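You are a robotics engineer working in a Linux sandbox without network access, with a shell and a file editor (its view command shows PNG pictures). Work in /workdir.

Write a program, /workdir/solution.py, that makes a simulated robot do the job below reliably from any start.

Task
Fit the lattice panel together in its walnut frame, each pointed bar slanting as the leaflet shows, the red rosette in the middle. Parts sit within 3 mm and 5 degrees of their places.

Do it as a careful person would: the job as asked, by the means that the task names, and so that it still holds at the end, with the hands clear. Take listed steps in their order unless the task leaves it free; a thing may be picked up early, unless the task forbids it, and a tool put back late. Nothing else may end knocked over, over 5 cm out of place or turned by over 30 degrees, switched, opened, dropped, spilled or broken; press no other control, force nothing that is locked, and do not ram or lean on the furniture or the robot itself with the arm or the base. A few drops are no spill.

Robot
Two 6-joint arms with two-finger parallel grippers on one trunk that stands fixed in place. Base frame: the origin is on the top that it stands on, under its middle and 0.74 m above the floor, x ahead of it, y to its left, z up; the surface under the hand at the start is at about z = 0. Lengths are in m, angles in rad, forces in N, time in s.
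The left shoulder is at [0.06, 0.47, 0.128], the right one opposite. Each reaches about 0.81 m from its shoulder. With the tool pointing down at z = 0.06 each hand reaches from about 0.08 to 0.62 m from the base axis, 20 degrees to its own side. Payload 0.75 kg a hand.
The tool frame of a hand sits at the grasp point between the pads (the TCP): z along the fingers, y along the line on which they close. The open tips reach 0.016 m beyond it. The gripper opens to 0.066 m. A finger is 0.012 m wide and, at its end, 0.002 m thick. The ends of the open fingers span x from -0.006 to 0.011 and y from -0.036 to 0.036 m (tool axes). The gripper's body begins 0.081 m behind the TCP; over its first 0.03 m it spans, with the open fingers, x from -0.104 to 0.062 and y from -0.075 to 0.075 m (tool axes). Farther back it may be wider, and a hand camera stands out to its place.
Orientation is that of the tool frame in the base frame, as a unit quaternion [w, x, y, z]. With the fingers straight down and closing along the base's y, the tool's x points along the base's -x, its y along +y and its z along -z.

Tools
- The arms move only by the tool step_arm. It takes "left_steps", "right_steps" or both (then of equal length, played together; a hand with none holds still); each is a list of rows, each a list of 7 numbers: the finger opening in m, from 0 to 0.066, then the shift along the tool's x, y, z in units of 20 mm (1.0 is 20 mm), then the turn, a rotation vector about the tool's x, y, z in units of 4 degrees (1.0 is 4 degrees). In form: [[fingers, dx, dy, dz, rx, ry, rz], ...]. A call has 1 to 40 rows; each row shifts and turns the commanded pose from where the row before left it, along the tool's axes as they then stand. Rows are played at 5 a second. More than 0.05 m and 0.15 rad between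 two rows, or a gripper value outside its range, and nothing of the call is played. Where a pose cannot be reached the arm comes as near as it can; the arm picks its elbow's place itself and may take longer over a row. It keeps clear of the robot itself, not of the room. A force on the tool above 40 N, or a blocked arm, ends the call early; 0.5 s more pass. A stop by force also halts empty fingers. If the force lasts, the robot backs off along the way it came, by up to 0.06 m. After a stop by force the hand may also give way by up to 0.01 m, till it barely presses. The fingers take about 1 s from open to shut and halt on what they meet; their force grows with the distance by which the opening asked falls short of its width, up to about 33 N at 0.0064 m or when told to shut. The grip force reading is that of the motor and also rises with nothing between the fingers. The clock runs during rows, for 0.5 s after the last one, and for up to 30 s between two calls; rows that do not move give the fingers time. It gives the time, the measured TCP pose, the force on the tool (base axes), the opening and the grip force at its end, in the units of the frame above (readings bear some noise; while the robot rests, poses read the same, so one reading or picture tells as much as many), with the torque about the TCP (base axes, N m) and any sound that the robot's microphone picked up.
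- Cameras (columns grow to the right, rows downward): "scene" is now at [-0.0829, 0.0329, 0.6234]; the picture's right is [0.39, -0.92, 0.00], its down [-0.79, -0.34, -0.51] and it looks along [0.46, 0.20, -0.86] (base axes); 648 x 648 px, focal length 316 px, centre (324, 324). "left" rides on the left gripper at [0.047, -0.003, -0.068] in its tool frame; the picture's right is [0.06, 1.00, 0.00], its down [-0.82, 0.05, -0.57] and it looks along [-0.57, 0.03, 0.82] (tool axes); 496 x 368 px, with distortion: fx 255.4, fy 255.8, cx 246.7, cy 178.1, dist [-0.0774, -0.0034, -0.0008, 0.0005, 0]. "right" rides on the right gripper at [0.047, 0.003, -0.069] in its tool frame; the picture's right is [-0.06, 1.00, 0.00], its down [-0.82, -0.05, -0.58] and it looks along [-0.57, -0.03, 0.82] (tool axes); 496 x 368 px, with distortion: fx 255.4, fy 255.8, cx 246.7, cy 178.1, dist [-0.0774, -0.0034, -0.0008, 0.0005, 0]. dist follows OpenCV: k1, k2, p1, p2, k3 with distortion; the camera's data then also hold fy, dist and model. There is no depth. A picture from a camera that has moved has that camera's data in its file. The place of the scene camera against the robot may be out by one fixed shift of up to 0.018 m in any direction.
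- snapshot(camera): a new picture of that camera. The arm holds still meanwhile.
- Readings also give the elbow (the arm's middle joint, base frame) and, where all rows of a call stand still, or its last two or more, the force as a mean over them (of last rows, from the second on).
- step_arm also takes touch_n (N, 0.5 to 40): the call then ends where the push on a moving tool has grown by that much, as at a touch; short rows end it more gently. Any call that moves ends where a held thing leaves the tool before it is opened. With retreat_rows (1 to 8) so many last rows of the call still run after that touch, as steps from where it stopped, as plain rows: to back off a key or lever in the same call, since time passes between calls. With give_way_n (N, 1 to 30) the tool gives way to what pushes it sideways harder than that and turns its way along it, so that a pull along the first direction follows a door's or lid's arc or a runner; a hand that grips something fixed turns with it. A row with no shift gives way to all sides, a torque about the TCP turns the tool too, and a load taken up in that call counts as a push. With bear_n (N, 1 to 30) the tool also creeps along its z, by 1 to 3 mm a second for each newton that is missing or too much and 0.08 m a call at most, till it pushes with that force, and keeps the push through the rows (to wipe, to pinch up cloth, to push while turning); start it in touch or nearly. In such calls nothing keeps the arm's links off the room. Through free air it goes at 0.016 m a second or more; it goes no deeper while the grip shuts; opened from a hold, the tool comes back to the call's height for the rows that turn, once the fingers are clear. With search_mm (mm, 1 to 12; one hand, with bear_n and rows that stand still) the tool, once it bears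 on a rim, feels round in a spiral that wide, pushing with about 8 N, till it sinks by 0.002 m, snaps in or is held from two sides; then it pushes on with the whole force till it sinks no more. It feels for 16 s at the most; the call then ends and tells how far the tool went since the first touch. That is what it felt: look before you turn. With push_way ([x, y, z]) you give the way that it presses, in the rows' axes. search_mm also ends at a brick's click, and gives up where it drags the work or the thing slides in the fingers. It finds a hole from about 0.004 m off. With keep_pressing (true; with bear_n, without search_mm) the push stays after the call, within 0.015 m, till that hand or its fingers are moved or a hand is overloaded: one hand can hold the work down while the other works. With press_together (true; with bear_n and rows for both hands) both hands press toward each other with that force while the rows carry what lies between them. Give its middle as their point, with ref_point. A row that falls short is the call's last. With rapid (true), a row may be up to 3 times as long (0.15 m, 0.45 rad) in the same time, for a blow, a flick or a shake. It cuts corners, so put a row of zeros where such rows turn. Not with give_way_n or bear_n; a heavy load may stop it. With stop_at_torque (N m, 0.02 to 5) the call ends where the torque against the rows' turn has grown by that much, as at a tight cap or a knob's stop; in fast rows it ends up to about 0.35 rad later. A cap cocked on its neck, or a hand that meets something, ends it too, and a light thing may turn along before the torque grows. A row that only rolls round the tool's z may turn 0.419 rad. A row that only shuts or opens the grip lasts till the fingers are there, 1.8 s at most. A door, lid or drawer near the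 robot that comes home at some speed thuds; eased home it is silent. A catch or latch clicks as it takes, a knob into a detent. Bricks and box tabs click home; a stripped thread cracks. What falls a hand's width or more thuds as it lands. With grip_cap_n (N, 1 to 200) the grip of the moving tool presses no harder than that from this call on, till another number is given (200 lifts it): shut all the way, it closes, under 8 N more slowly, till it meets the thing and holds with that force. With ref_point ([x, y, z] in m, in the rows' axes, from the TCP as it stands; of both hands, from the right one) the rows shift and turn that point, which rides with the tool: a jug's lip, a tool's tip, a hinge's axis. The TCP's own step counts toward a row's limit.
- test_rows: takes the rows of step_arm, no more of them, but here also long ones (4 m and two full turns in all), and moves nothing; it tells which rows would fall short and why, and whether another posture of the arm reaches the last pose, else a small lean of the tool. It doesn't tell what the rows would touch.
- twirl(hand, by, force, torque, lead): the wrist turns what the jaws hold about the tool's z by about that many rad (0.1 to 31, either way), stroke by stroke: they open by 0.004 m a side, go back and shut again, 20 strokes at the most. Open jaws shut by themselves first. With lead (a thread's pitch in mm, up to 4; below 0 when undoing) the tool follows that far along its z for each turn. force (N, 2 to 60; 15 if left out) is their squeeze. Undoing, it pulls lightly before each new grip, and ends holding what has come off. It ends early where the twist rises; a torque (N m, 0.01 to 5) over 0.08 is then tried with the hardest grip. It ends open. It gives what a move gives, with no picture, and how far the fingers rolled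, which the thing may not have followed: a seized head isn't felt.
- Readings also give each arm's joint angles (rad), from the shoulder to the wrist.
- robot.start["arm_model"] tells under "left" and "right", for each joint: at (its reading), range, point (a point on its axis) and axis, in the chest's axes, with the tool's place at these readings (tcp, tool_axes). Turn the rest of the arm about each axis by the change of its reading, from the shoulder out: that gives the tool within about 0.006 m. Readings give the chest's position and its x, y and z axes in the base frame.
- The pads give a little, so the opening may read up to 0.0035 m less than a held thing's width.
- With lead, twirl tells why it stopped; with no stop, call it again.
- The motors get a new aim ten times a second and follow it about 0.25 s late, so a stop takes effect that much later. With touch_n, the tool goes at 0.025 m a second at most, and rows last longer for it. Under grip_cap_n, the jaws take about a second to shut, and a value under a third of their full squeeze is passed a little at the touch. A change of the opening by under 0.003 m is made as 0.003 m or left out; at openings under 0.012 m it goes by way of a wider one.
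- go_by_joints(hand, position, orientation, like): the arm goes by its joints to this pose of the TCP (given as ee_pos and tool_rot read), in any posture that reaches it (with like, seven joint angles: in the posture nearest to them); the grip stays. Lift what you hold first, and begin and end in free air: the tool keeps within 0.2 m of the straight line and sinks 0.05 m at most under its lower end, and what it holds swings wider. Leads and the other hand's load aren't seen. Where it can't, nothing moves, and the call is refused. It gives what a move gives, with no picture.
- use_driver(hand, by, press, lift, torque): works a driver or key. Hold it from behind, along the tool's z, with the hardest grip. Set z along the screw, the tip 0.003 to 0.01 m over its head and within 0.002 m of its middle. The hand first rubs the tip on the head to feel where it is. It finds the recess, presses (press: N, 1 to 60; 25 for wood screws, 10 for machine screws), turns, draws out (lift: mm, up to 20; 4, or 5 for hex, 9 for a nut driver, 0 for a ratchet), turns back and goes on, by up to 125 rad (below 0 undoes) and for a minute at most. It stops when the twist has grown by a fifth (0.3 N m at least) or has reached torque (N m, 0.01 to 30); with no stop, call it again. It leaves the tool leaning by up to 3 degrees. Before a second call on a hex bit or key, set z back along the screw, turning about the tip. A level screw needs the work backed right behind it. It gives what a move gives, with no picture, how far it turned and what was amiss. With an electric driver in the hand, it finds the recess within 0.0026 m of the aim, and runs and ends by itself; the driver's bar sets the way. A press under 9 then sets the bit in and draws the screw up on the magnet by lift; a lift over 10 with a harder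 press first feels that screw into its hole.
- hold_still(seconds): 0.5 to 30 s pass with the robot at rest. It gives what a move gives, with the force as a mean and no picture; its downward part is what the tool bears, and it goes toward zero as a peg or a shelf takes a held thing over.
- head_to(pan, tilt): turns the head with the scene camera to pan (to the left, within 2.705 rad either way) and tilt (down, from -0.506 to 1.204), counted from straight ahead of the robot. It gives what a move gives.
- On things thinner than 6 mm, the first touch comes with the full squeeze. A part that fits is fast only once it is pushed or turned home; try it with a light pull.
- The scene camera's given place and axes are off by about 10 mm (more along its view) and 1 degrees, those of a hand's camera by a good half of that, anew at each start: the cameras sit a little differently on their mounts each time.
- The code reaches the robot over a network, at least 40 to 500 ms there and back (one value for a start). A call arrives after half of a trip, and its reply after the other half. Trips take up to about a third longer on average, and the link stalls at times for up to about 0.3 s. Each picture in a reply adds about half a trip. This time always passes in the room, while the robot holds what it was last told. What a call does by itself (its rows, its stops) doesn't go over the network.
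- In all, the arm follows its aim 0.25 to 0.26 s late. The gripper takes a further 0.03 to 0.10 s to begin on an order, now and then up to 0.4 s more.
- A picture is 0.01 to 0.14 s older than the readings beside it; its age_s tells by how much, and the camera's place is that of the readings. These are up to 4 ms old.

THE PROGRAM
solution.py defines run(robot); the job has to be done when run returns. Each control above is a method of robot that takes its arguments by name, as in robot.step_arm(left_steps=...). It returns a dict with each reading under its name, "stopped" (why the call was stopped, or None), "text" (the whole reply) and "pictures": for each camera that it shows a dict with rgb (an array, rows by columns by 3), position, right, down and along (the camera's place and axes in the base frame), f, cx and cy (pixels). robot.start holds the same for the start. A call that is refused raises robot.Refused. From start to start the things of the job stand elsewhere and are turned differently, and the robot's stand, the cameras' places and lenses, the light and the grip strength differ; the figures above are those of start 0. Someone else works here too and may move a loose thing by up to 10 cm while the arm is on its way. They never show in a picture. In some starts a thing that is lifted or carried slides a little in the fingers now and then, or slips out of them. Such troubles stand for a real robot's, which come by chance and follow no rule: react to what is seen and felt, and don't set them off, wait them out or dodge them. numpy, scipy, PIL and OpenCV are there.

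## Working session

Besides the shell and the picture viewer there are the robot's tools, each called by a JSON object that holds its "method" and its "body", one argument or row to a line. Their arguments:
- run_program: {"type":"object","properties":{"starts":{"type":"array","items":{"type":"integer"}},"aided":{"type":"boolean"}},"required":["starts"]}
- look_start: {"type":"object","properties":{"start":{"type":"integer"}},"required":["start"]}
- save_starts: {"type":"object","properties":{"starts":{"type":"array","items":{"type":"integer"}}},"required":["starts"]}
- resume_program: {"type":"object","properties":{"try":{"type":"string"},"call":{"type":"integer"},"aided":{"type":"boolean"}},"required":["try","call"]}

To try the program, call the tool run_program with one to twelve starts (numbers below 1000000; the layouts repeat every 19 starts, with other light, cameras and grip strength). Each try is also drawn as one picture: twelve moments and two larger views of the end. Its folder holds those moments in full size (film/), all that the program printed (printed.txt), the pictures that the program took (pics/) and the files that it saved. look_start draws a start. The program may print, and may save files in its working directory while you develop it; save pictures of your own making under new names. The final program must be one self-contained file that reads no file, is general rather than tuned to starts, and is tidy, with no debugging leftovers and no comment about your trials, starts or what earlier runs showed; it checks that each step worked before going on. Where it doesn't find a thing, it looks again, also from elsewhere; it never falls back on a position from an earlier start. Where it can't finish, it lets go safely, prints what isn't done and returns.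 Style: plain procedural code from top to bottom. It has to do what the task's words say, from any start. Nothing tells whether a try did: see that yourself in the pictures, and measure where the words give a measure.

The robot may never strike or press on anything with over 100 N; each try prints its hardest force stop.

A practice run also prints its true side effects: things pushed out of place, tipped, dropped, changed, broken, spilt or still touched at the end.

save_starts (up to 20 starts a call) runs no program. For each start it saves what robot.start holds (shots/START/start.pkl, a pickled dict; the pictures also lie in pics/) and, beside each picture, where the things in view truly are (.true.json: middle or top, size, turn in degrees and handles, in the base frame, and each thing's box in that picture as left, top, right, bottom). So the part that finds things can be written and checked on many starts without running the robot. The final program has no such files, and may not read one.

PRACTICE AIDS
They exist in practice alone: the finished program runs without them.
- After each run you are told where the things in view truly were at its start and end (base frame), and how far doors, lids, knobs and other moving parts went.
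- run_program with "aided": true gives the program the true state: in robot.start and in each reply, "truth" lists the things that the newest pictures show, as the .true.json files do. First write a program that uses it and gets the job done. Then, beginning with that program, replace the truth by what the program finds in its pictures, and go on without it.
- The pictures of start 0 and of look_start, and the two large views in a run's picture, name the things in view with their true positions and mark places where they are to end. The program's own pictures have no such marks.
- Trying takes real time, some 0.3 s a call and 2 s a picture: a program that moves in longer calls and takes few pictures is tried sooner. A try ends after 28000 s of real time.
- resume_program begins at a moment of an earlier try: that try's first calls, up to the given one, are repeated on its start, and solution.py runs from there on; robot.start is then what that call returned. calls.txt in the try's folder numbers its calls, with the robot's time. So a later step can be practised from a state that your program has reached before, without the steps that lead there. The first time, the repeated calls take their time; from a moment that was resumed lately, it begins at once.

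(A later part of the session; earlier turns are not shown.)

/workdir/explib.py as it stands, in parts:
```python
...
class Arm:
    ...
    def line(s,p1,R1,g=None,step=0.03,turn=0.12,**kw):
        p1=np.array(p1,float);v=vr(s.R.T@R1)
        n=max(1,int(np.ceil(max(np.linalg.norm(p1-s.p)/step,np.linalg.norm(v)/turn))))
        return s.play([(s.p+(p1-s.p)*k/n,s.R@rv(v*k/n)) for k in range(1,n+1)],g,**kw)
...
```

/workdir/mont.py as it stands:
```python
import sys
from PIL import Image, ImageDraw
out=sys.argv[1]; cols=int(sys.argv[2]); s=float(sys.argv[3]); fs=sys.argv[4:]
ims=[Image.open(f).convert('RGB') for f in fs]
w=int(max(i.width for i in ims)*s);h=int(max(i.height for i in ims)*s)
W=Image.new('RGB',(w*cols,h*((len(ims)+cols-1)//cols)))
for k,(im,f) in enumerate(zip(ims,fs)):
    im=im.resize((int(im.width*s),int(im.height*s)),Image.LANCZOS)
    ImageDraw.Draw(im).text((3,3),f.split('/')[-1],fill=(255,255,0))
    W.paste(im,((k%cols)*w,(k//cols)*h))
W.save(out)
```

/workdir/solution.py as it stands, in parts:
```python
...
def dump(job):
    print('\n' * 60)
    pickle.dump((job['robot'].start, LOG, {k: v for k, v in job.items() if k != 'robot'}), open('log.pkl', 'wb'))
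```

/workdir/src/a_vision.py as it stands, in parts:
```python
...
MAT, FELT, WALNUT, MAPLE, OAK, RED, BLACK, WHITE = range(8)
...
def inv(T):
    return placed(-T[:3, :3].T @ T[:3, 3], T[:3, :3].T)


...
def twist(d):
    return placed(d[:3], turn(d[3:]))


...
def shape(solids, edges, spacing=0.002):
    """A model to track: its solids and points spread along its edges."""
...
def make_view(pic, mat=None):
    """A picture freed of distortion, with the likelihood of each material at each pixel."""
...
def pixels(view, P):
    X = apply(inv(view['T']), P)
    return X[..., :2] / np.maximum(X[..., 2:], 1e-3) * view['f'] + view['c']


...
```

View /workdir/v/a.png

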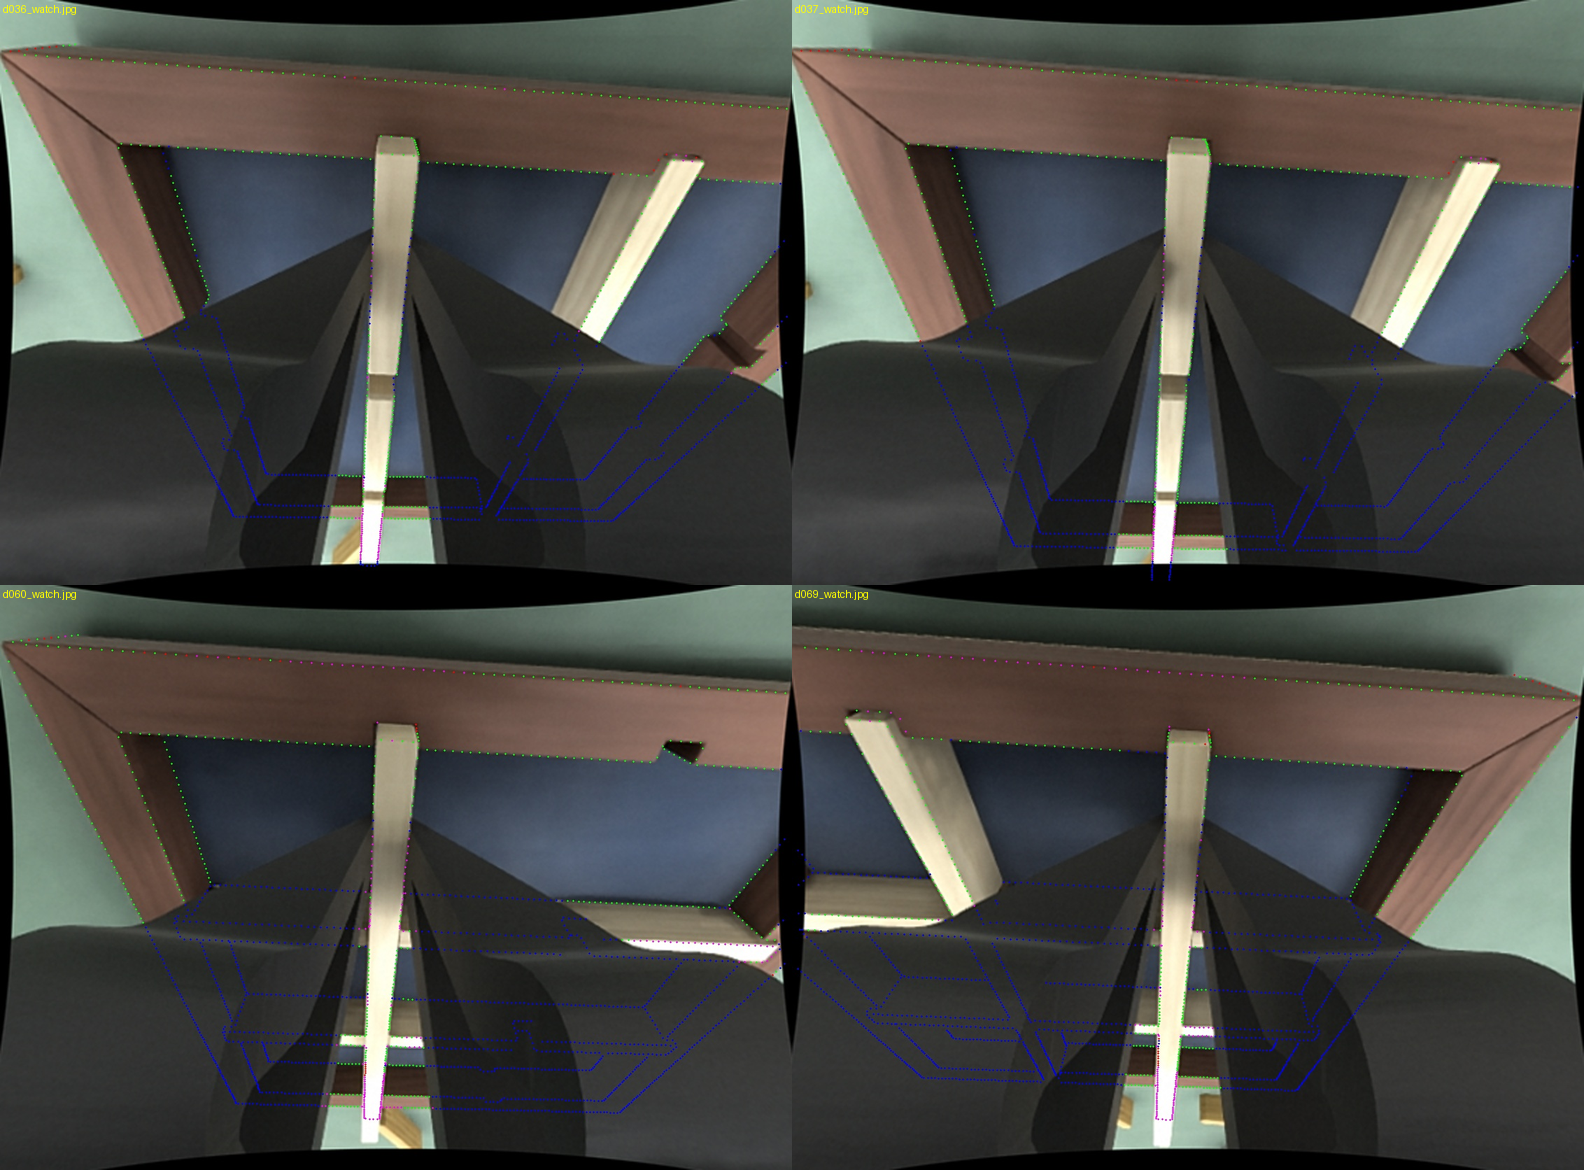

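```bash
cd /workdir; grep -v '^$' runs/013_start0/printed.txt | cut -c1-200 | sed -n '211,330p' | sed 's/  */ /g'
```

```text
 422 feet [ 0.2 -1.8 39. ] [ 0.2 -1.5 39.1] slid [ 0. 0. -0.8 -0. 1.6 -0.1] frame [-0.4 -0.3 0.3 -0. -0. 0.1] sup 0.75 0.91 F [0.5, 1.1, -3.8] n 107 true [ 1.5 -0.5 39.7] tilt 0
 422 hover
 424 feet [-4.4 -0.8 26.8] [-4.1 -0.4 34. ] slid [-0.6 0. 0.3 0. -1.4 -0. ] frame [ 0.2 0.1 0. 0. -0.3 0.1] sup 0.78 0.85 F [6.4, -2.7, -2.2] n 108 true [-1.3 0.1 30.7] tilt 7
 425 feet [-2. 0.6 24. ] [-1.4 0.5 33.2] slid [-0.1 -0. 0. -0.2 -0.2 0. ] frame [-0.3 0.2 -0.1 -0.1 0.1 -0.1] sup 0.70 0.83 F [6.6, -2.9, -1.3] n 109 true [ 1.3 1.7 28.7] tilt 8
 425 lead
 428 feet [-1. 0.4 11.5] [-0.4 -0.1 21.6] slid [ 0. -0. -0.2 -0. 0.4 -0. ] frame [ 0.3 0.3 0.2 -0.2 0.2 -0.2] sup 0.65 0.68 F [0.4, -1.0, 3.2] n 110 true [ 2.3 -0. 16.7] tilt 8
 428 home
 429 feet [-0.8 0.3 10.8] [ 0. -0.1 22.5] slid [-0.2 -0. -0.3 -0.2 0.4 -0. ] frame [-0.5 0.1 0.2 -0. -0.1 0.1] sup 0.67 0.74 F [6.6, -5.4, -1.8] n 111 true [ 0.7 -0. 16.7] tilt 9
 429 trail
 436 RETRY
 438 feet [ 2. -0.1 31.3] [ 2. 0.6 29.9] slid [ 0.6 -0. 0.8 0.1 -0.7 0.1] frame [-1.7 1.7 -0. 0.2 0.1 1.1] sup 0.76 0.87 F [-1.0, 0.5, -3.3] n 113 true [ 2.5 1. 30.7] tilt 1
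 438 hover
 439 feet [-2.7 -0.8 23.4] [-2.2 -1.3 32.2] slid [-0.2 -0.1 -0.1 -0.6 -0.2 -0. ] frame [-0. 0.1 -0.2 -0. -0.2 0.1] sup 0.76 0.83 F [6.2, -3.4, -1.5] n 114 true [-0.1 -0.6 27.7] tilt 8
 439 lead
 442 feet [-0.5 -0.2 10.8] [ 0.4 -1.2 22.7] slid [ 0.5 0. -0.5 -0.1 1.8 -0. ] frame [ 0.3 0.4 -0.3 -0.2 0.4 -0.3] sup 0.65 0.73 F [2.1, -0.1, 3.2] n 115 true [ 1.3 -0.9 16.7] tilt 9
 442 home
 443 feet [-0.2 0.3 11.4] [ 0.3 0.4 20.4] slid [-0.7 -0. 0.3 0.1 -1.7 0.1] frame [-0.8 1. 0.5 0.1 -0.1 0.3] sup 0.65 0.73 F [-2.4, -0.7, -0.9] n 116 true [ 1.9 -0.8 15.7] tilt 8
 443 trail
 450 feet [ 1.3 0.4 10.8] [1.3 1.2 9.5] slid [ 0.7 -0. 1.2 0.5 -1.3 0.1] frame [-0.1 1.5 -0.6 0.2 -0.1 0.5] sup 0.48 0.76 F [-3.1, 3.0, -0.2] n 117 true [1.4 0.1 8.7] tilt 2
 450 down
 455 after ['0.81', '0.56', '0.04', '0.76', '0.49', '0.63', '0.73']
 455 move bar [332. 0.] -> [-64. -64.] left pitch 0 cost 0.7 direct 0.7
 459 locate bar [ 0.7 0. -0.2 0. 0. -1.1] support 0.99 met 82
 461 locate bar [-0. 0.3 -0.1 0. 0. -0.1] support 0.99 met 90
 464 at grasp [ 0.8 -1.1 0.6 -0.5 -0.2 0.2] [-1.5, 3.3, -2.7]
 466 width 6.7
 467 held [ 1.5 0. -0.1 0.8 1. -0.3] support 0.74 met 75 width 6.7
 472 feet [-1.7 -0.9 48.9] [-1.2 -1.4 57.8] slid [ 0.3 0. 0.6 -0.6 -0.7 -0. ] frame [ 0.1 -0.6 -0.4 -0.5 -0.1 -0. ] sup 0.80 0.92 F [-0.7, -1.7, 2.8] n 123 true [ 0.5 -1.3 53.7] tilt 6
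 472 hover
 474 feet [-0.4 -2. 23.9] [ 0.4 -1.7 34.6] slid [ 0.5 0. 0.2 -0.2 0.6 -0.1] frame [-0.4 0. 0.1 0.3 -0.1 0.2] sup 0.76 0.84 F [0.8, -1.5, 2.6] n 124 true [ 0.5 -1.3 28.7] tilt 7
 475 feet [ 1.1 -1.9 20.6] [ 1.5 -2. 28.5] slid [-0.7 0. -0.3 0.2 -0.5 0.1] frame [-0.1 -0.2 -0.1 -0.1 -0. -0. ] sup 0.76 0.87 F [-4.0, 5.3, -1.0] n 125 true [ 1.8 -1.7 24.7] tilt 5
 476 feet [-2.1 0.2 21.8] [-1.5 0.2 31.6] slid [ 0.8 0. 0.3 -0.2 0.6 -0.1] frame [-0.1 0.3 0.2 -0. -0. 0. ] sup 0.73 0.81 F [-0.6, 0.9, -3.5] n 126 true [-1.9 0.8 26.7] tilt 6
 476 lead
 479 feet [-3.9 1.5 15.7] [-3.2 1.2 26.2] slid [ 0.6 -0. 0.3 -0.1 0.5 0. ] frame [ 0.3 0. 0.1 0.1 -0. 0.1] sup 0.75 0.79 F [0.4, -1.7, 2.2] n 127 true [-3.8 2. 20.7] tilt 6
 479 RETRY
 481 feet [-5. 2.2 42.1] [-4.5 1.5 51. ] slid [-1.2 -0.1 -0.5 -0.2 -1.2 0.1] frame [-0.1 -0.2 -0.2 -0. 0.1 -0.1] sup 0.78 0.90 F [-0.6, -0.4, -4.1] n 128 true [-3.8 2. 46.7] tilt 6
 481 hover
 482 feet [-5. 1.3 27.1] [-4.4 1.4 36.9] slid [-0.1 0. 0. -0.2 -0. -0.1] frame [ 0.2 0.3 0.2 0. -0.1 0. ] sup 0.73 0.85 F [0.1, -1.0, 2.9] n 129 true [-3.8 2. 31.7] tilt 7
 483 feet [-1. -0.6 22.2] [-0.3 -0.5 32.7] slid [ 0.7 -0. 0.2 -0.1 0.9 0. ] frame [-0.3 -0.3 -0.2 -0. -0.1 0. ] sup 0.73 0.87 F [1.0, -0.6, 2.0] n 130 true [-0.5 0.4 26.7] tilt 6
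 483 lead
 486 feet [-1.1 -0. 13.1] [-0.8 -0.1 20.4] slid [-1. -0. -0.1 0. -1.5 0.1] frame [0. 0.1 0.1 0.2 0.1 0. ] sup 0.66 0.83 F [-0.4, 0.2, 2.4] n 131 true [-0.5 0.4 16.7] tilt 5
 486 home
 488 feet [ 0.8 -0.7 12.2] [ 1.4 -0.8 22.2] slid [ 0.5 -0. -0.3 -0.1 1.4 -0. ] frame [ 0.2 -0. -0.1 -0.2 0. -0.1] sup 0.71 0.85 F [5.4, -6.8, -1.1] n 132 true [ 2.2 -0.3 17.7] tilt 6
 488 trail
 494 RETRY
 496 feet [ 0.4 -0.4 32.2] [ 0.5 -2.1 30.4] slid [-0.2 -0. -0. 0.2 -0.4 -0. ] frame [-1.3 2.7 -0.2 -0.1 0. -0.6] sup 0.78 0.88 F [-0.9, 1.1, -3.9] n 134 true [ 0.8 0. 31.7] tilt 2
 496 hover
 498 feet [-2.7 -0.7 23.4] [-2.4 -0.5 30.9] slid [-0.3 0.1 0.2 -0.1 -1.1 -0.1] frame [ 0.2 0.3 0.2 0.1 -0.1 0.1] sup 0.74 0.86 F [4.8, -5.5, -1.6] n 135 true [-0.5 0.4 26.7] tilt 6
 498 lead
 500 feet [-1.1 -1. 9.8] [-0.1 -1.4 22.2] slid [ 0.9 -0. -0.3 -0.1 2.2 0. ] frame [-0.5 0.1 0.1 0. 0. -0. ] sup 0.69 0.83 F [0.3, 0.3, 2.5] n 136 true [ 0.8 0. 15.7] tilt 7
 500 home
 501 feet [ 0.5 -0.6 9.7] [ 1.2 -0.7 20.5] slid [-0.3 0. 0.4 -0. -1.2 0. ] frame [ 0. 0. 0.1 0. 0.1 -0. ] sup 0.67 0.85 F [3.8, -4.7, -2.7] n 137 true [ 3.1 0.2 14.7] tilt 7
 501 trail
 508 RETRY
 510 feet [-0.2 -0.8 30.1] [-0.2 -2.9 30.1] slid [ 0.2 -0. 0. -0.1 0.2 -0.1] frame [-1.3 3.9 0.2 0.1 0.1 -0.9] sup 0.75 0.91 F [-1.0, 1.4, -3.9] n 139 true [-0.6 -2.2 29.7] tilt 1
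 510 hover
 512 feet [-1.6 -1.1 23.2] [-1. -1. 32.7] slid [ 0.4 0. 0.2 -0.2 0.3 -0. ] frame [ 0. -0.2 -0.3 -0.3 -0.2 0. ] sup 0.74 0.80 F [3.9, -5.9, -1.1] n 140 true [-0.2 -0.8 27.7] tilt 6
 512 lead
 514 feet [-1.3 -0. 10.9] [-0.5 -0. 22.5] slid [ 0.6 -0. -0.2 -0.1 1.5 0. ] frame [-0.1 0.1 0.4 0.2 0. 0. ] sup 0.69 0.76 F [1.3, -2.6, 3.6] n 141 true [-0.7 0. 16.7] tilt 6
 514 home
 515 feet [ 0.7 -0.7 10.7] [ 1.2 -1.4 19.2] slid [-1.1 0. -0.1 0.1 -1.8 0.1] frame [ 0.1 0.2 0. 0.1 0.1 -0. ] sup 0.66 0.83 F [2.9, -4.5, 1.5] n 142 true [ 2. -0.6 14.7] tilt 5
 515 trail
 522 RETRY
 524 feet [ 1. -0.5 31.7] [ 1.1 -2.1 30.4] slid [-0.4 0. -0.3 0.4 -0.1 -0. ] frame [-1.3 2.1 -0.2 -0.1 0. -0.8] sup 0.75 0.88 F [0.1, 1.0, -3.2] n 144 true [ 1. -1.5 31.7] tilt 2
 524 hover
 526 feet [-1.2 0.2 23.9] [-0.6 -0.2 33.5] slid [ 0.7 0. 0.4 -0.2 0.4 -0.1] frame [-0.1 -0.3 -0.2 -0.1 -0.1 -0. ] sup 0.72 0.90 F [4.2, -6.2, -1.9] n 145 true [-0.1 0.2 28.7] tilt 6
 526 lead
 528 feet [-2.6 -1.2 12.9] [-2.2 -0.5 20.3] slid [-1. -0. -0.2 0. -1.3 0.1] frame [-0.1 0.3 -0.1 0. -0. 0. ] sup 0.68 0.78 F [0.1, -0.5, 2.4] n 146 true [-1.8 -0.8 16.7] tilt 5
 528 home
 530 feet [ 0.3 -0.7 10.8] [ 1.1 -0.4 22.3] slid [ 0.5 -0. -0.4 0. 1.6 0. ] frame [ 0.3 -0.1 0.3 -0.1 0. -0.1] sup 0.71 0.85 F [4.5, -5.9, -1.7] n 147 true [ 1.3 -0.1 16.7] tilt 7
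 530 trail
 537 feet [ 1.5 -0.7 8.1] [ 1.5 -1.1 8. ] slid [ 0.4 0. 0.4 -0. -0.3 0.2] frame [-0.8 0.4 -0.3 0. 0.3 -0.3] sup 0.40 0.86 F [-3.5, 4.7, 0.1] n 148 true [ 1.3 -0.1 7.7] tilt 2
 537 down
 542 after ['0.92', '0.71', '0.91', '0.82', '0.78', '0.80', '0.00', '0.83']
 542 move bar [155. 84.] -> [-64. 0.] left pitch 12 cost 1.2 direct 1.2
 544 locate bar [-1.7 -1. -0.2 0. 0. 0.3] support 0.98 met 81
 546 locate bar [-0.1 -0.3 0.2 0. 0. -0.1] support 0.96 met 90
 548 at grasp [-0.8 -0.6 0.1 0. -0.2 -0.6] [-0.3, -1.5, 3.1]
 549 width 6.7
 550 held [-0.4 -0. 0.2 -0.3 0.3 -0.3] support 0.76 met 77 width 6.7
 554 feet [-3.8 3.5 46.7] [-3.2 4. 56.5] slid [ 0.3 0. 0.4 -0.1 -0.3 -0.1] frame [ 0.1 0.6 -0.1 -0.1 -0. -0. ] sup 0.75 0.92 F [0.5, -0.3, 2.5] n 154 true [-44. 45.2 0.7] tilt 1
 554 hover
 556 feet [-1.1 -2. 23.2] [-0.6 -2.7 32.5] slid [ 0.2 0. 0.2 -0.1 -0.1 -0. ] frame [-0.1 -0.1 0.1 0. -0. 0.1] sup 0.76 0.91 F [1.1, -0.7, 2.5] n 155 true [-44. 45.2 0.7] tilt 1
 557 feet [ 0.5 -0.6 21.4] [ 1. -0.6 29.9] slid [ 0.1 0. 0. 0.1 -0.1 0. ] frame [-0.2 -0.3 -0. -0. -0. -0.1] sup 0.74 0.91 F [-3.4, 5.1, -0.7] n 156 true [-44. 45.2 0.7] tilt 1
 558 feet [-1.5 -0.1 23.4] [-0.9 0.5 33. ] slid [-0.1 0. -0.1 0. 0.1 -0. ] frame [ 0.2 -0. -0.2 -0. -0. -0. ] sup 0.76 0.93 F [1.3, 1.2, -3.7] n 157 true [-44. 45.2 0.7] tilt 1
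 558 lead
 561 feet [-2.6 0. 13.1] [-2. 0.2 22.4] slid [ 0.1 -0. 0. 0. -0.1 0.1] frame [0.1 0. 0.1 0.1 0. 0. ] sup 0.69 0.90 F [0.2, -0.2, 3.4] n 158 true [-44. 45.2 0.7] tilt 1
 561 home
 563 feet [ 0.6 0.1 14.4] [ 1.4 0.3 25.6] slid [ 1.5 0. 0.3 -0.2 1.4 -0.1] frame [ 0.2 -0. -0. -0.1 -0. -0. ] sup 0.68 0.91 F [4.3, -3.8, -0.2] n 159 true [-44. 45.2 0.7] tilt 1
 563 trail
 569 feet [ 1.2 -0.5 12.3] [ 1.2 -0.9 10.1] slid [-1.3 -0.1 0.1 -0.2 -1.7 0.1] frame [-0.4 -0. 0.2 0. 0.1 0. ] sup 0.50 0.87 F [-2.9, 3.8, 0.0] n 160 true [ 0.8 0. 10.7] tilt 1
 569 down
 574 after ['0.95', '0.90', '0.91', '0.80', '0.69', '0.75', '0.98', '0.71', '0.95']
 574 move bar [200. -66.] -> [ 64. -64.] left pitch 0 cost 1.6 direct 1.6
 577 locate bar [ 0.2 -0.8 -0.2 0. 0. -1.3] support 0.98 met 120
 578 locate bar [ 0.1 -0.2 0. 0. 0. 0. ] support 0.99 met 133
 581 at grasp [ 0. 0.5 0.6 0.1 -0. -0.1] [2.6, -8.1, -0.2]
 582 width 6.7
 584 held [-0.8 0.1 -0.9 0.2 1.5 -0.1] support 0.78 met 78 width 6.7
 589 feet [-2.9 -2.1 51.1] [-2.7 -2.1 56.6] slid [ 0.7 -0.1 -0.3 -0.2 -2.7 -0.1] frame [ 0.2 -0.2 -0.7 -0.4 0.1 0.1] sup 0.79 0.87 F [1.7, -2.4, 2.2] n 166 true [-2.4 -1.8 53.7] tilt 6
 589 hover
 591 feet [-1.1 -0.5 24.3] [-0.5 0. 34. ] slid [ 0.1 -0. 0. -0.3 0. -0. ] frame [-0. -0. 0.3 0.4 -0.2 0. ] sup 0.77 0.89 F [0.1, 0.1, 2.3] n 167 true [-0.4 0.6 28.7] tilt 8
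 591 lead
 593 feet [-1. 0.8 10.9] [-0.2 0.8 22.2] slid [ 0.4 -0. -0.2 -0.1 1.2 -0.1] frame [ 0.5 0.1 -0.3 0.2 -0.4 -0.1] sup 0.72 0.90 F [1.3, -1.1, 2.7] n 168 true [-0.4 0.6 15.7] tilt 8
 593 home
 595 feet [ 0.6 1.4 11.5] [ 1.3 1.6 21.6] slid [ 0.9 0.1 1. -0.1 -0.6 0.1] frame [-0.2 0. -0. -0.2 0. 0.1] sup 0.70 0.87 F [-0.8, -0.4, 2.3] n 169 true [-0.1 2. 15.7] tilt 8
 595 trail
 601 RETRY
 603 feet [ 1.4 0.5 29.2] [ 1.5 1.3 30.5] slid [-0.4 -0.1 -0.6 -0.3 0.8 -0.1] frame [-3.3 3.3 -0.3 0.1 -0. 0.4] sup 0.78 0.89 F [-0.4, -0.2, -4.1] n 171 true [ 0.4 1.2 28.7] tilt 1
 603 hover
 605 feet [-1.4 0.8 21.8] [-1.1 0.1 29.2] slid [-0.8 0. -0.1 0.1 -1.2 0. ] frame [-0.1 -0.1 0.8 -0. 0.3 -0. ] sup 0.71 0.90 F [7.1, -5.8, -1.0] n 172 true [-0.4 0.6 24.7] tilt 6
 605 lead
 607 feet [-2.1 0.4 14.7] [-1.6 0.6 23.9] slid [-0.2 -0. -0.1 -0. -0.3 0. ] frame [ 0.7 0.5 -0.2 0.1 -0.2 -0.1] sup 0.74 0.91 F [1.2, -1.3, 1.2] n 173 true [-0.4 0.6 18.7] tilt 8
 607 home
 609 feet [ 0.6 0.8 13.8] [ 1.1 1.7 22.5] slid [ 0.5 0. 0.1 -0.1 0.8 -0. ] frame [-0.4 0. -0.2 -0.1 -0.2 -0. ] sup 0.75 0.85 F [3.3, -1.9, 0.7] n 174 true [ 1.3 1.7 17.7] tilt 6
 609 trail
 615 feet [ 1.6 0.5 12.2] [ 1.6 1.4 14.8] slid [ 1. -0. 0. -0.1 1.9 0.1] frame [-0.9 1.2 0.3 -0.2 0.1 0.4] sup 0.61 0.90 F [-3.5, 4.9, 0.3] n 175 true [ 1.3 1.7 12.7] tilt 0
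 615 RETRY
 617 feet [ 1.2 0.7 38.4] [ 1.2 2. 38. ] slid [-0.4 0.1 0.4 0.4 -1.8 -0.1] frame [-1.8 2. -0.1 -0.1 0.3 -0. ] sup 0.79 0.89 F [0.2, 0.4, -3.7] n 176 true [ 0.4 1.2 37.7] tilt 1
 617 hover
```

```bash
cd /workdir; grep -v '^$' runs/013_start5/printed.txt | cut -c1-200 | sed 's/  */ /g' | awk '/move rosette/{f=1} f' | head -50; ls runs/013_start5 | sed -n '95,112p' | tr '\n' ' '
```

```text
 345 move rosette [314.5 453.5] -> [0. 0.] left pitch 0 cost 0.0 direct 0.0
 349 locate rosette [-4.6 -1.6 -2.1 0. 0. 0. ] support 0.90 met 79
 351 locate rosette [-0.2 0.1 -0.2 0. 0. 0. ] support 0.84 met 81
 353 at grasp [-0.7 -0.4 -0. 0.1 -0.3 -0.2] [0.5, -0.4, 2.4]
 355 width 53.6
 356 held [-0.4 -0.4 0.9 -0.1 0.2 -0. ] support 0.68 met 80 width 53.6
 361 feet [ 1.7 -4.4 37.1] [ 2. -4.5 42.5] slid [ 0. -0. 0.3 -0. -0.2 -0. ] frame [-0.9 0.5 0.6 -0.1 -0.1 0.1] sup 0.54 0.90 F [-2.6, 7.3, -0.3] n 82 true [311.8 288.3 -6.3] tilt 0
 361 hover
 363 RETRY
 365 feet [ 0.2 -1.5 43.4] [ 0.7 -1.7 49.8] slid [ 0. 0. -0. -0.2 -0. -0. ] frame [-0. -0.2 -0.4 0. 0. -0. ] sup 0.62 0.87 F [0.7, -0.9, -3.7] n 84 true [311.8 288.3 -6.3] tilt 0
 365 hover
 367 feet [-0.8 -0.4 19.4] [ 0.1 -0.9 27.9] slid [ 0.9 0. 0.3 -0.3 3. 0. ] frame [ 0.4 0.2 0.7 0.2 0.1 -0.2] sup 0.53 0.87 F [-0.1, -1.0, 2.4] n 85 true [311.8 288.3 -6.3] tilt 0
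 369 feet [-23. 2.2 14.9] [-4.9 1.9 47.8] slid [-3.6 -0.2 0.6 1. 48.2 0.1] frame [-0.1 -0. -0.2 -0.1 -0. 0.1] sup 0.23 0.93 F [-2.2, 6.6, -0.3] n 86 true [311.8 288.3 -6.3] tilt 0
 t=372 note None ["left hand out of reach, approached as far as the arm can: row 8 (row 8: the arm would meet the robot's body; short by 0.001 m and 0.052 rad)"]
 372 RETRY
 373 feet [ 1.3 3.3 44.5] [ 2.1 4.1 36.7] slid [ 2.8 0.2 1.3 -0.5 -50.3 0.1] frame [ 0.9 0.5 0.2 -0. 0. 0.2] sup 0.61 0.95 F [0.3, -1.2, -4.6] n 87 true [311.8 288.3 -6.3] tilt 0
 373 hover
 376 RETRY
 378 feet [-6.2 0.7 42.3] [-5.7 1.2 48.5] slid [-0. -0. 0.2 -0.2 -0.8 -0. ] frame [-1.4 -0.3 -0.4 -0.1 -0.1 0. ] sup 0.66 0.86 F [0.1, -1.0, -4.4] n 89 true [311.8 288.3 -6.3] tilt 0
 378 hover
 380 RETRY
 383 feet [-1.2 0.8 45.3] [-0.7 1. 52. ] slid [ 0. -0. -0. 0. 0. -0.] frame [ 0.3 -0.2 -0.2 0. 0. -0. ] sup 0.66 0.84 F [-0.4, -0.9, -5.0] n 91 true [311.8 288.3 -6.3] tilt 0
 383 hover
 384 feet [-1.7 0.8 21.1] [-0.7 0.5 29.7] slid [ 0.6 0.1 0.2 -0.7 2.8 0. ] frame [ 0.3 0. 0.4 0.2 0.1 -0.2] sup 0.47 0.87 F [0.9, 0.6, 1.8] n 92 true [311.8 288.3 -6.3] tilt 0
 386 feet [-0.3 0.6 22.2] [ 0.1 0.8 27.2] slid [-0.9 0. -0.5 -0. -2.3 -0.1] frame [-0.1 -0.4 0.1 -0. 0. -0. ] sup 0.39 0.92 F [-2.0, 7.0, -1.5] n 93 true [311.8 288.3 -6.3] tilt 0
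 388 feet [-4.2 0.5 19.7] [-3.6 0.3 26.5] slid [ 0.2 -0.1 0. 0.6 0.7 -0. ] frame [-0.2 0.1 -0.1 0. 0. -0. ] sup 0.35 0.90 F [1.9, -8.8, -1.9] n 94 true [311.8 288.3 -6.3] tilt 0
 388 lead
 390 feet [ 0. -0.7 13.5] [ 0.6 -0.7 20.1] slid [ 0.8 0.1 0.7 -0.7 -0.1 0. ] frame [ 0. -0.3 -0.3 0. 0.1 -0.1] sup 0.51 0.89 F [-0.4, -3.1, 0.9] n 95 true [311.8 288.3 -6.3] tilt 0
 390 home
 394 feet [-1. -1.1 15.3] [ 0.3 -1. 25.3] slid [ 0. -0. -0.3 -0.4 2. 0.2] frame [ 0.2 -0. 0.3 -0. -0. 0.1] sup 0.51 0.87 F [-3.4, 3.3, -0.9] n 96 true [311.8 288.3 -6.3] tilt 0
 394 trail
 403 feet [ 1.3 -2.4 15.5] [ 1.3 -2.5 14.5] slid [-0.1 0.1 0. -0.5 -1.5 0. ] frame [ 0.6 0.8 0.2 -0.1 -0. 0.1] sup 0.51 0.94 F [-0.9, 4.0, 0.2] n 97 true [ 0.5 -2.8 16.7] tilt 4
 403 RETRY
 405 feet [ 1.8 -1.8 39.3] [ 1.8 -1.6 37.3] slid [-0.5 -0.2 -0.2 1.9 -1.4 -0. ] frame [-0.6 -0. -0.4 -0.1 -0.1 0.2] sup 0.61 0.96 F [0.3, -0.5, -4.5] n 98 true [ 1.1 -2. 39.7] tilt 4
 405 hover
 408 RETRY
 420 move rosette [129.6 250.7] -> [0. 0.] left pitch 0 cost 0.0 direct 0.0
 421 locate rosette [ 0.3 -0.7 -0.5 -0. -0. -119.9] support 0.62 met 61
 422 locate rosette [ 0. 0.2 -2.4 0. 0. 0. ] support 0.93 met 102
 424 at grasp [-0.9 0.9 -0.3 0.1 -0.2 -0.4] [-0.9, -0.9, 2.1]
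 426 width 53.3
 427 held [ 1.2 -0.4 0.4 -0.1 0.9 -0. ] support 0.73 met 82 width 53.3
 433 feet [-0.6 0.4 37.5] [-0.2 0.4 43.2] slid [ 0. -0. 0.4 -0.2 -1. 0. ] frame [-0.4 -0.1 0.8 -0.1 -0.1 -0. ] sup 0.53 0.89 F [-3.2, 6.0, -0.9] n 103 true [ 2. 1.1 41.7] tilt 9
 433 hover
 434 RETRY
 437 feet [-2.3 0.4 44. ] [-1.7 0.7 50.5] slid [ 0. -0. -0.1 -0.1 0.1 -0. ] frame [ 0.1 -0.2 -0.4 -0. 0. -0. ] sup 0.65 0.85 F [0.1, -1.6, -3.9] n 105 true [ 0.6 0.8 48.7] tilt 10
 437 hover
 439 feet [-2.4 0.4 21.3] [-1.4 0.2 30.4] slid [ 0.3 0.2 -0.2 -0.4 3.8 0.1] frame [-0. -0.1 0.4 0.2 0.1 -0.1] sup 0.45 0.90 F [0.4, -0.4, 2.7] n 106 true [ 1.4 0.2 27.7] tilt 10
 440 feet [ 0.3 1.4 22.9] [ 0.5 1.4 26.6] slid [-0.4 -0. 0.2 0.1 -4.1 -0.3] frame [ 0.2 0.1 0. -0. 0. -0. ] sup 0.50 0.93 F [-1.8, 7.5, 0.2] n 107 true [ 2. 1.1 26.7] tilt 6
 442 RETRY
d094_watch.jpg d095_watch.jpg d096_watch.jpg d097_watch.jpg d098_watch.jpg d099_lost.jpg d100_locate.jpg d101_locate.jpg d102_held.jpg d103_watch.jpg d104_lost.jpg d105_watch.jpg d106_watch.jpg d107_watch.jpg d108_lost.jpg d109_watch.jpg d110_watch.jpg d111_watch.jpg 
```

```bash
cd /workdir; python3 mont.py v/a.png 3 0.55 runs/013_start5/d102_* runs/013_start5/d094_* runs/013_start5/d097_* runs/013_start0/d098_* runs/013_start0/d099_* runs/013_start0/d117_* runs/013_start0/d118_* runs/013_start0/d119_* runs/013_start0/d159_*; ls runs/013_start0/pics | wc -l; ls -la runs/013_start0/log.pkl; du -sh runs; df -h /workdir | tail -1
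```

```text
682
-rw-r--r-- 1 agent agent 197238692 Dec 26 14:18 runs/013_start0/log.pkl
842M	runs
/dev/vda        252G  2.4G   79G   3% /
```

View /workdir/v/a.png

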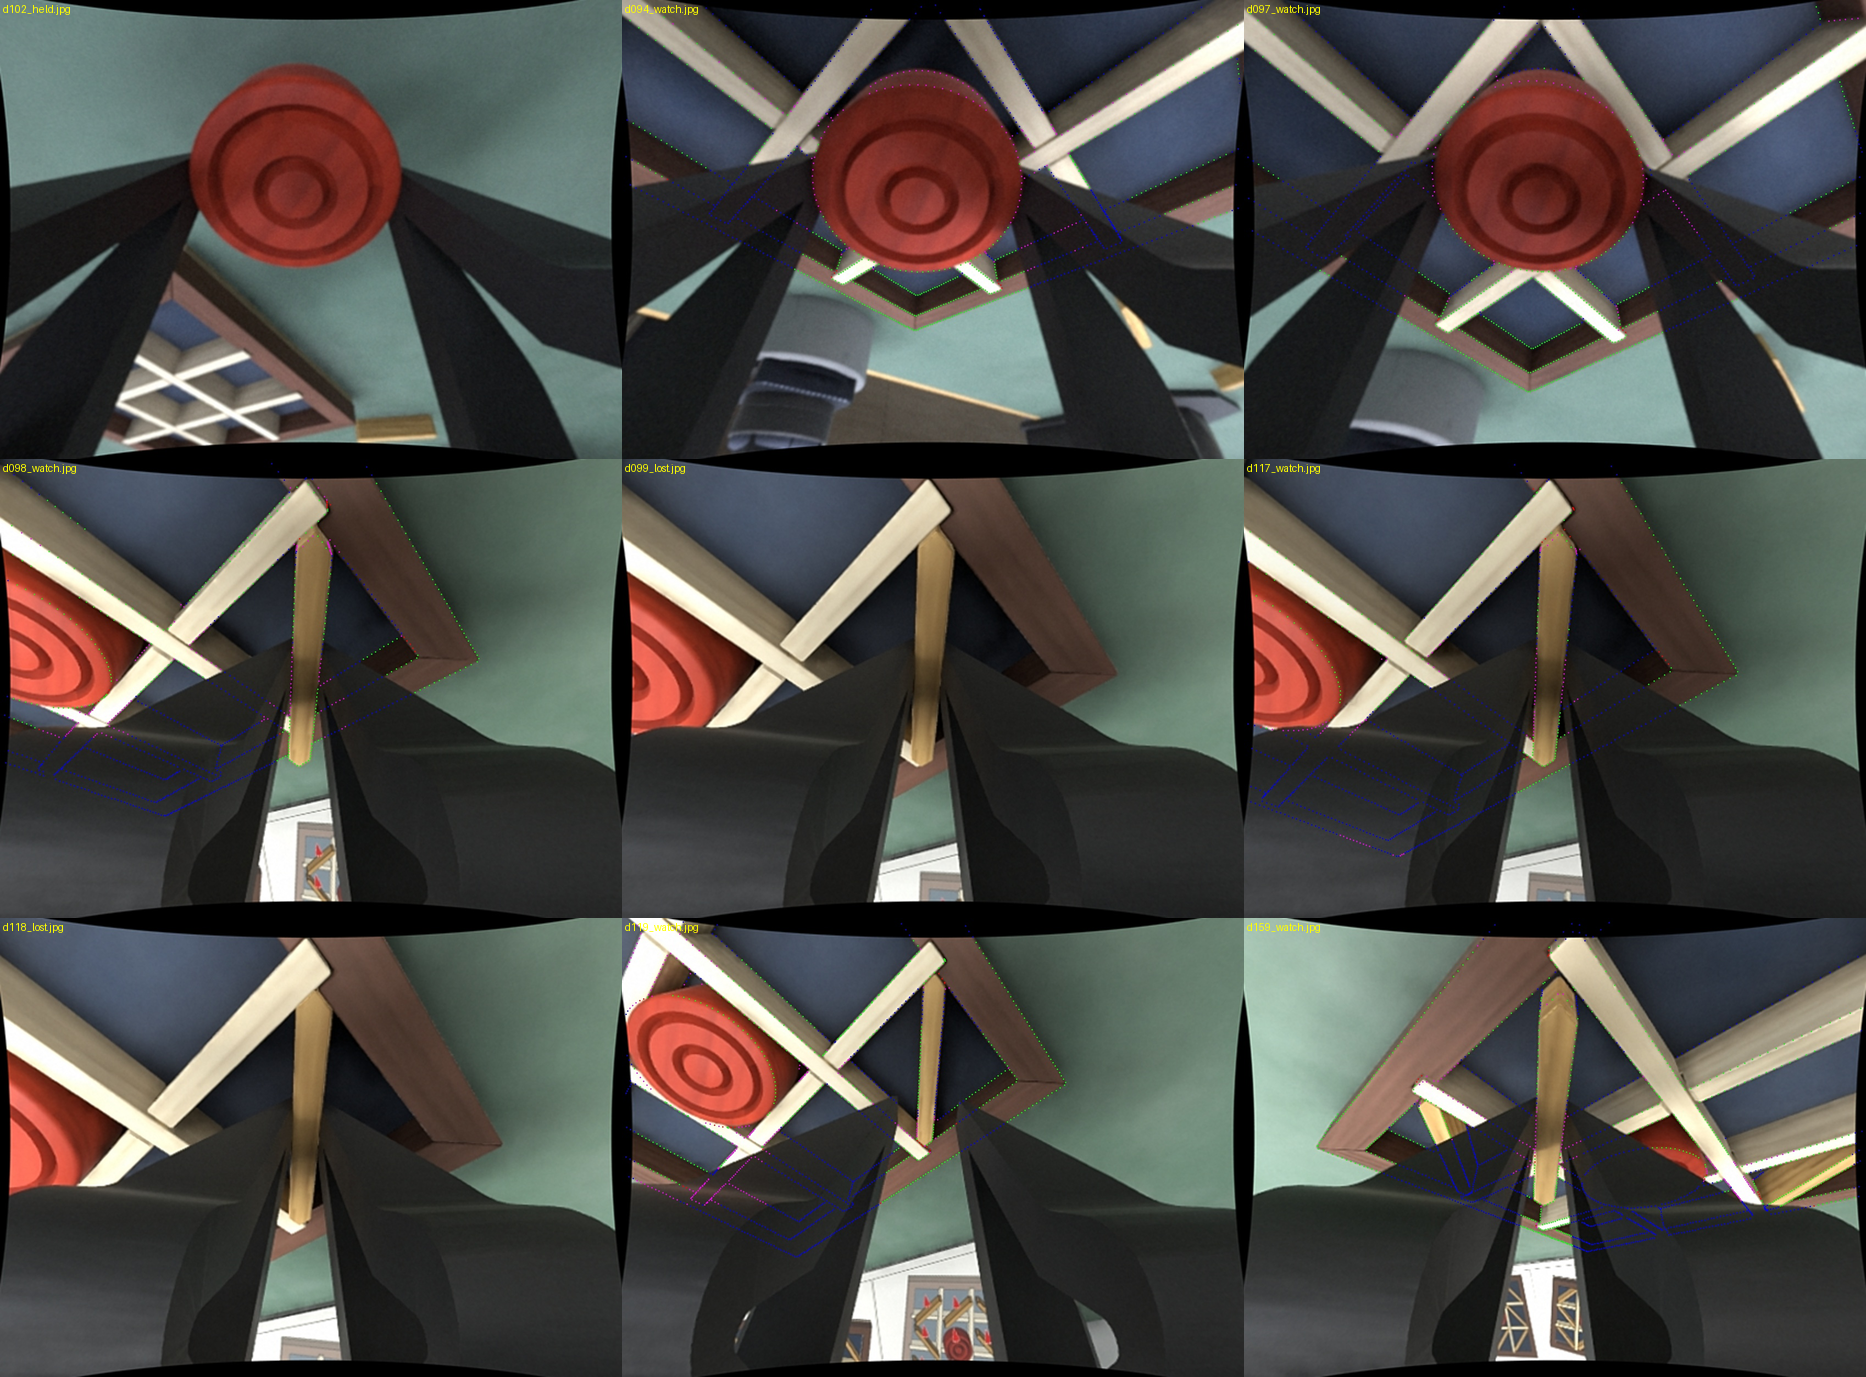

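```bash
cd /workdir; mkdir -p old/src2 data; cp src/*.py old/src2/; cp solution.py old/sol013.py; cat > replay.py <<'EOF'
"""Replays a logged run with the code that made it and stores the inputs of every look."""
import sys, pickle, copy, os, io, contextlib
run_dir, code = sys.argv[1], sys.argv[2]
G = {}
exec(open(code).read(), G)
np = G['np']
start, LOG, _ = pickle.load(open(run_dir + '/log.pkl', 'rb'))
class Fake:
    Refused = Exception
    def __init__(s): s.start = start; s.k = 0
    def __getattr__(s, name):
        def call(**kw):
            n, k, r = LOG[s.k]; s.k += 1
            assert n == name, (n, name, s.k)
            if name == 'snapshot': s.last = r
            return r
        return call
fake = Fake()
out = []
G['save'] = lambda *a, **k: None
G['dump'] = lambda job: None
look0 = G['look']
def look(job, arm):
    v = look0(job, arm)
    f = sys._getframe(1)
    out.append(dict(caller=f.f_code.co_name, pic=fake.last['pictures'][arm['hand']], truth=fake.last.get('truth'), T=v['T'], tool=G['tool'](arm), arm={k: copy.deepcopy(x) for k, x in arm.items() if k != 'sightings'},
                    frame=job['frame'], seen=job.get('seen'), places=copy.deepcopy(job['places']), seat=f.f_locals.get('seat'), part=copy.deepcopy(f.f_locals.get('part')), time=G['DBG']['time']))
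    return v
G['look'] = look
with contextlib.redirect_stdout(io.StringIO()):
    try: G['run'](fake)
    except Exception as e: sys.stderr.write('stopped %r\n' % e)
print(len(out), fake.k, len(LOG))
pickle.dump(out, open('data/%s.pkl' % os.path.basename(run_dir), 'wb'))
EOF
(time python3 replay.py runs/013_start0 old/sol013.py) 2>&1 | tail -5 & python3 replay.py runs/013_start5 old/sol013.py; wait
```

```text
157 376 376
329 778 778

real	2m5.544s
user	2m29.632s
sys	0m0.970s
```

```bash
cd /workdir; cat > t18.py <<'EOF'
import pickle,sys
exec(''.join(open('src/%s.py'%f).read() for f in 'a_vision b_find c_arm'.split()))
D=pickle.load(open('data/013_start0.pkl','rb'))
ims=[]
for want in (0.066,0.026,0.0067):
    d=[d for d in D if abs(d['arm']['width']-want)<0.002 and d['arm']['hand']=='left' and d['caller'] in('locate','fetch')][4]
    v=make_view(d['pic']); v['T']=inv(d['tool'])@d['T']
    print(d['arm']['width'], v['T'][:3,3], v['c'], v['f'])
    im=np.clip(v['rgb']*2.0,0,255).astype(np.uint8).copy()
    for x in range(0,im.shape[1],50): cv2.line(im,(x,0),(x,im.shape[0]),(255,255,0),1)
    for y in range(0,im.shape[0],50): cv2.line(im,(0,y),(im.shape[1],y),(255,255,0),1)
    ims.append(cv2.resize(im,None,fx=1.5,fy=1.5))
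cv2.imwrite('v/a.png',np.vstack(ims)[...,::-1])
EOF
python3 t18.py
```

```text
0.0661 [ 0.0477183  -0.00204672 -0.06571467] [281.2 202.6] 255.4
0.026 [ 0.0477183  -0.00204672 -0.06571467] [281.2 202.6] 255.4
0.0067 [ 0.0477183  -0.00204672 -0.06571467] [281.2 202.6] 255.4
```

View /workdir/v/a.png

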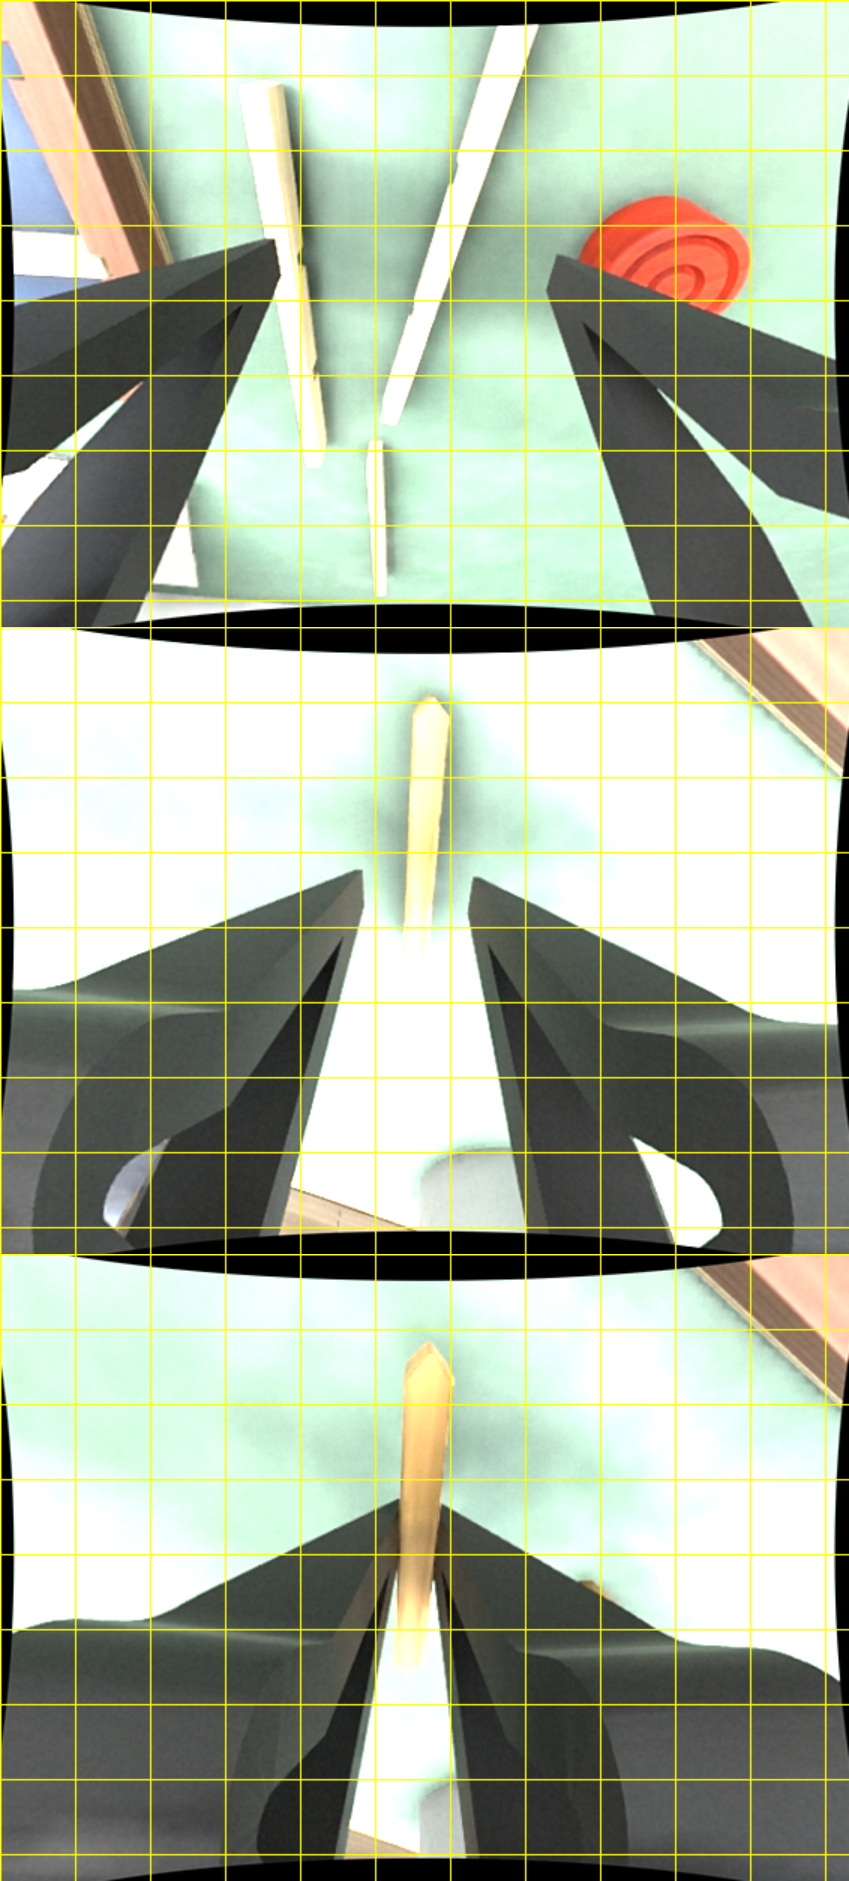

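```bash
cd /workdir; cat > t19.py <<'EOF'
import pickle,sys
exec(''.join(open('src/%s.py'%f).read() for f in 'a_vision b_find c_arm'.split()))
np.set_printoptions(precision=1,suppress=True)
D=pickle.load(open('data/013_start0.pkl','rb'))
d=[d for d in D if d['arm']['hand']=='left' and d['caller'] in('locate','fetch')][4]
v=make_view(d['pic']); v['T']=inv(d['tool'])@d['T']
obs=dict(tip=[(0.0661,(275,239),(557,255)),(0.026,(362,243),(474,250))],
 low=[(0.0661,(281,275),(547,290)),(0.026,(364,279),(468,285))],
 knee=[(0.026,(70,358),(770,392)),(0.0067,(160,362),(680,384))],
 inner=[(0.0661,(135,620),(655,612)),(0.026,(279,606),(527,606)),(0.0067,(345,602),(467,602))])
for k,o in obs.items():
    def r(p):
        return np.concatenate([pixels(v,np.array([p[0],s*(w/2+p[1])+p[3],p[2]]))-(np.array(u)/1.5-0.3) for w,a,b in o for s,u in((-1,a),(1,b))]+[[p[3]*300]])
    s=least_squares(r,[0,0,0,0],x_scale=0.01); print(k,s.x*1e3,s.fun)
# where do the fingertips truly lie in all runs
for f in ('013_start0','013_start5'):
  D=pickle.load(open('data/%s.pkl'%f,'rb'))
  for hand in ('left','right'):
    d=[d for d in D if d['arm']['hand']==hand and d['caller']=='calibrate'][3]
    a=[d for d in D if d['arm']['hand']==hand][-1]['arm']
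    v=make_view(d['pic']); v['T']=a['mount']@twist(a['errors'][6:])
    B=(v['likely'][...,BLACK]>0.5)
    im=np.clip(v['rgb']*1.5,0,255).astype(np.uint8).copy()
    im=cv2.resize(im[120:230,150:420],None,fx=4,fy=4,interpolation=cv2.INTER_CUBIC)
    for s in(-1,1):
        for x in (0.0075,-0.0015):
            u=(pixels(v,np.array([x,s*0.033,0.016]))-[150,120]+0.5)*4
            cv2.circle(im,tuple(int(k) for k in u),3,(255,0,0),-1)
    cv2.imwrite('v/t_%s_%s.png'%(f,hand),im[...,::-1])
EOF
python3 t19.py; python3 mont.py v/a.png 2 0.8 v/t_013*
```

```text
tip [ 7.7  0.2 16.3  0. ] [ 0.1  0.2  0.1 -0.6 -0.1  0.6 -0.1 -0.2  0. ]
low [-1.5 -0.1 15.3  0. ] [ 0.1  0.5  0.2 -0.9 -0.2  0.5 -0.1 -0.1  0. ]
knee [ 18.2  24.7 -36.1   0.8] [-1.9  1.5 -2.  -3.1  1.8  1.3  2.1  0.1  0.2]
inner [-22.    5.6 -44.4  -0.3] [  1.7 -10.4   1.3  -0.2  -0.8   0.2   0.5   2.6  -0.8   3.5  -1.8   4.6
  -0.1]
```

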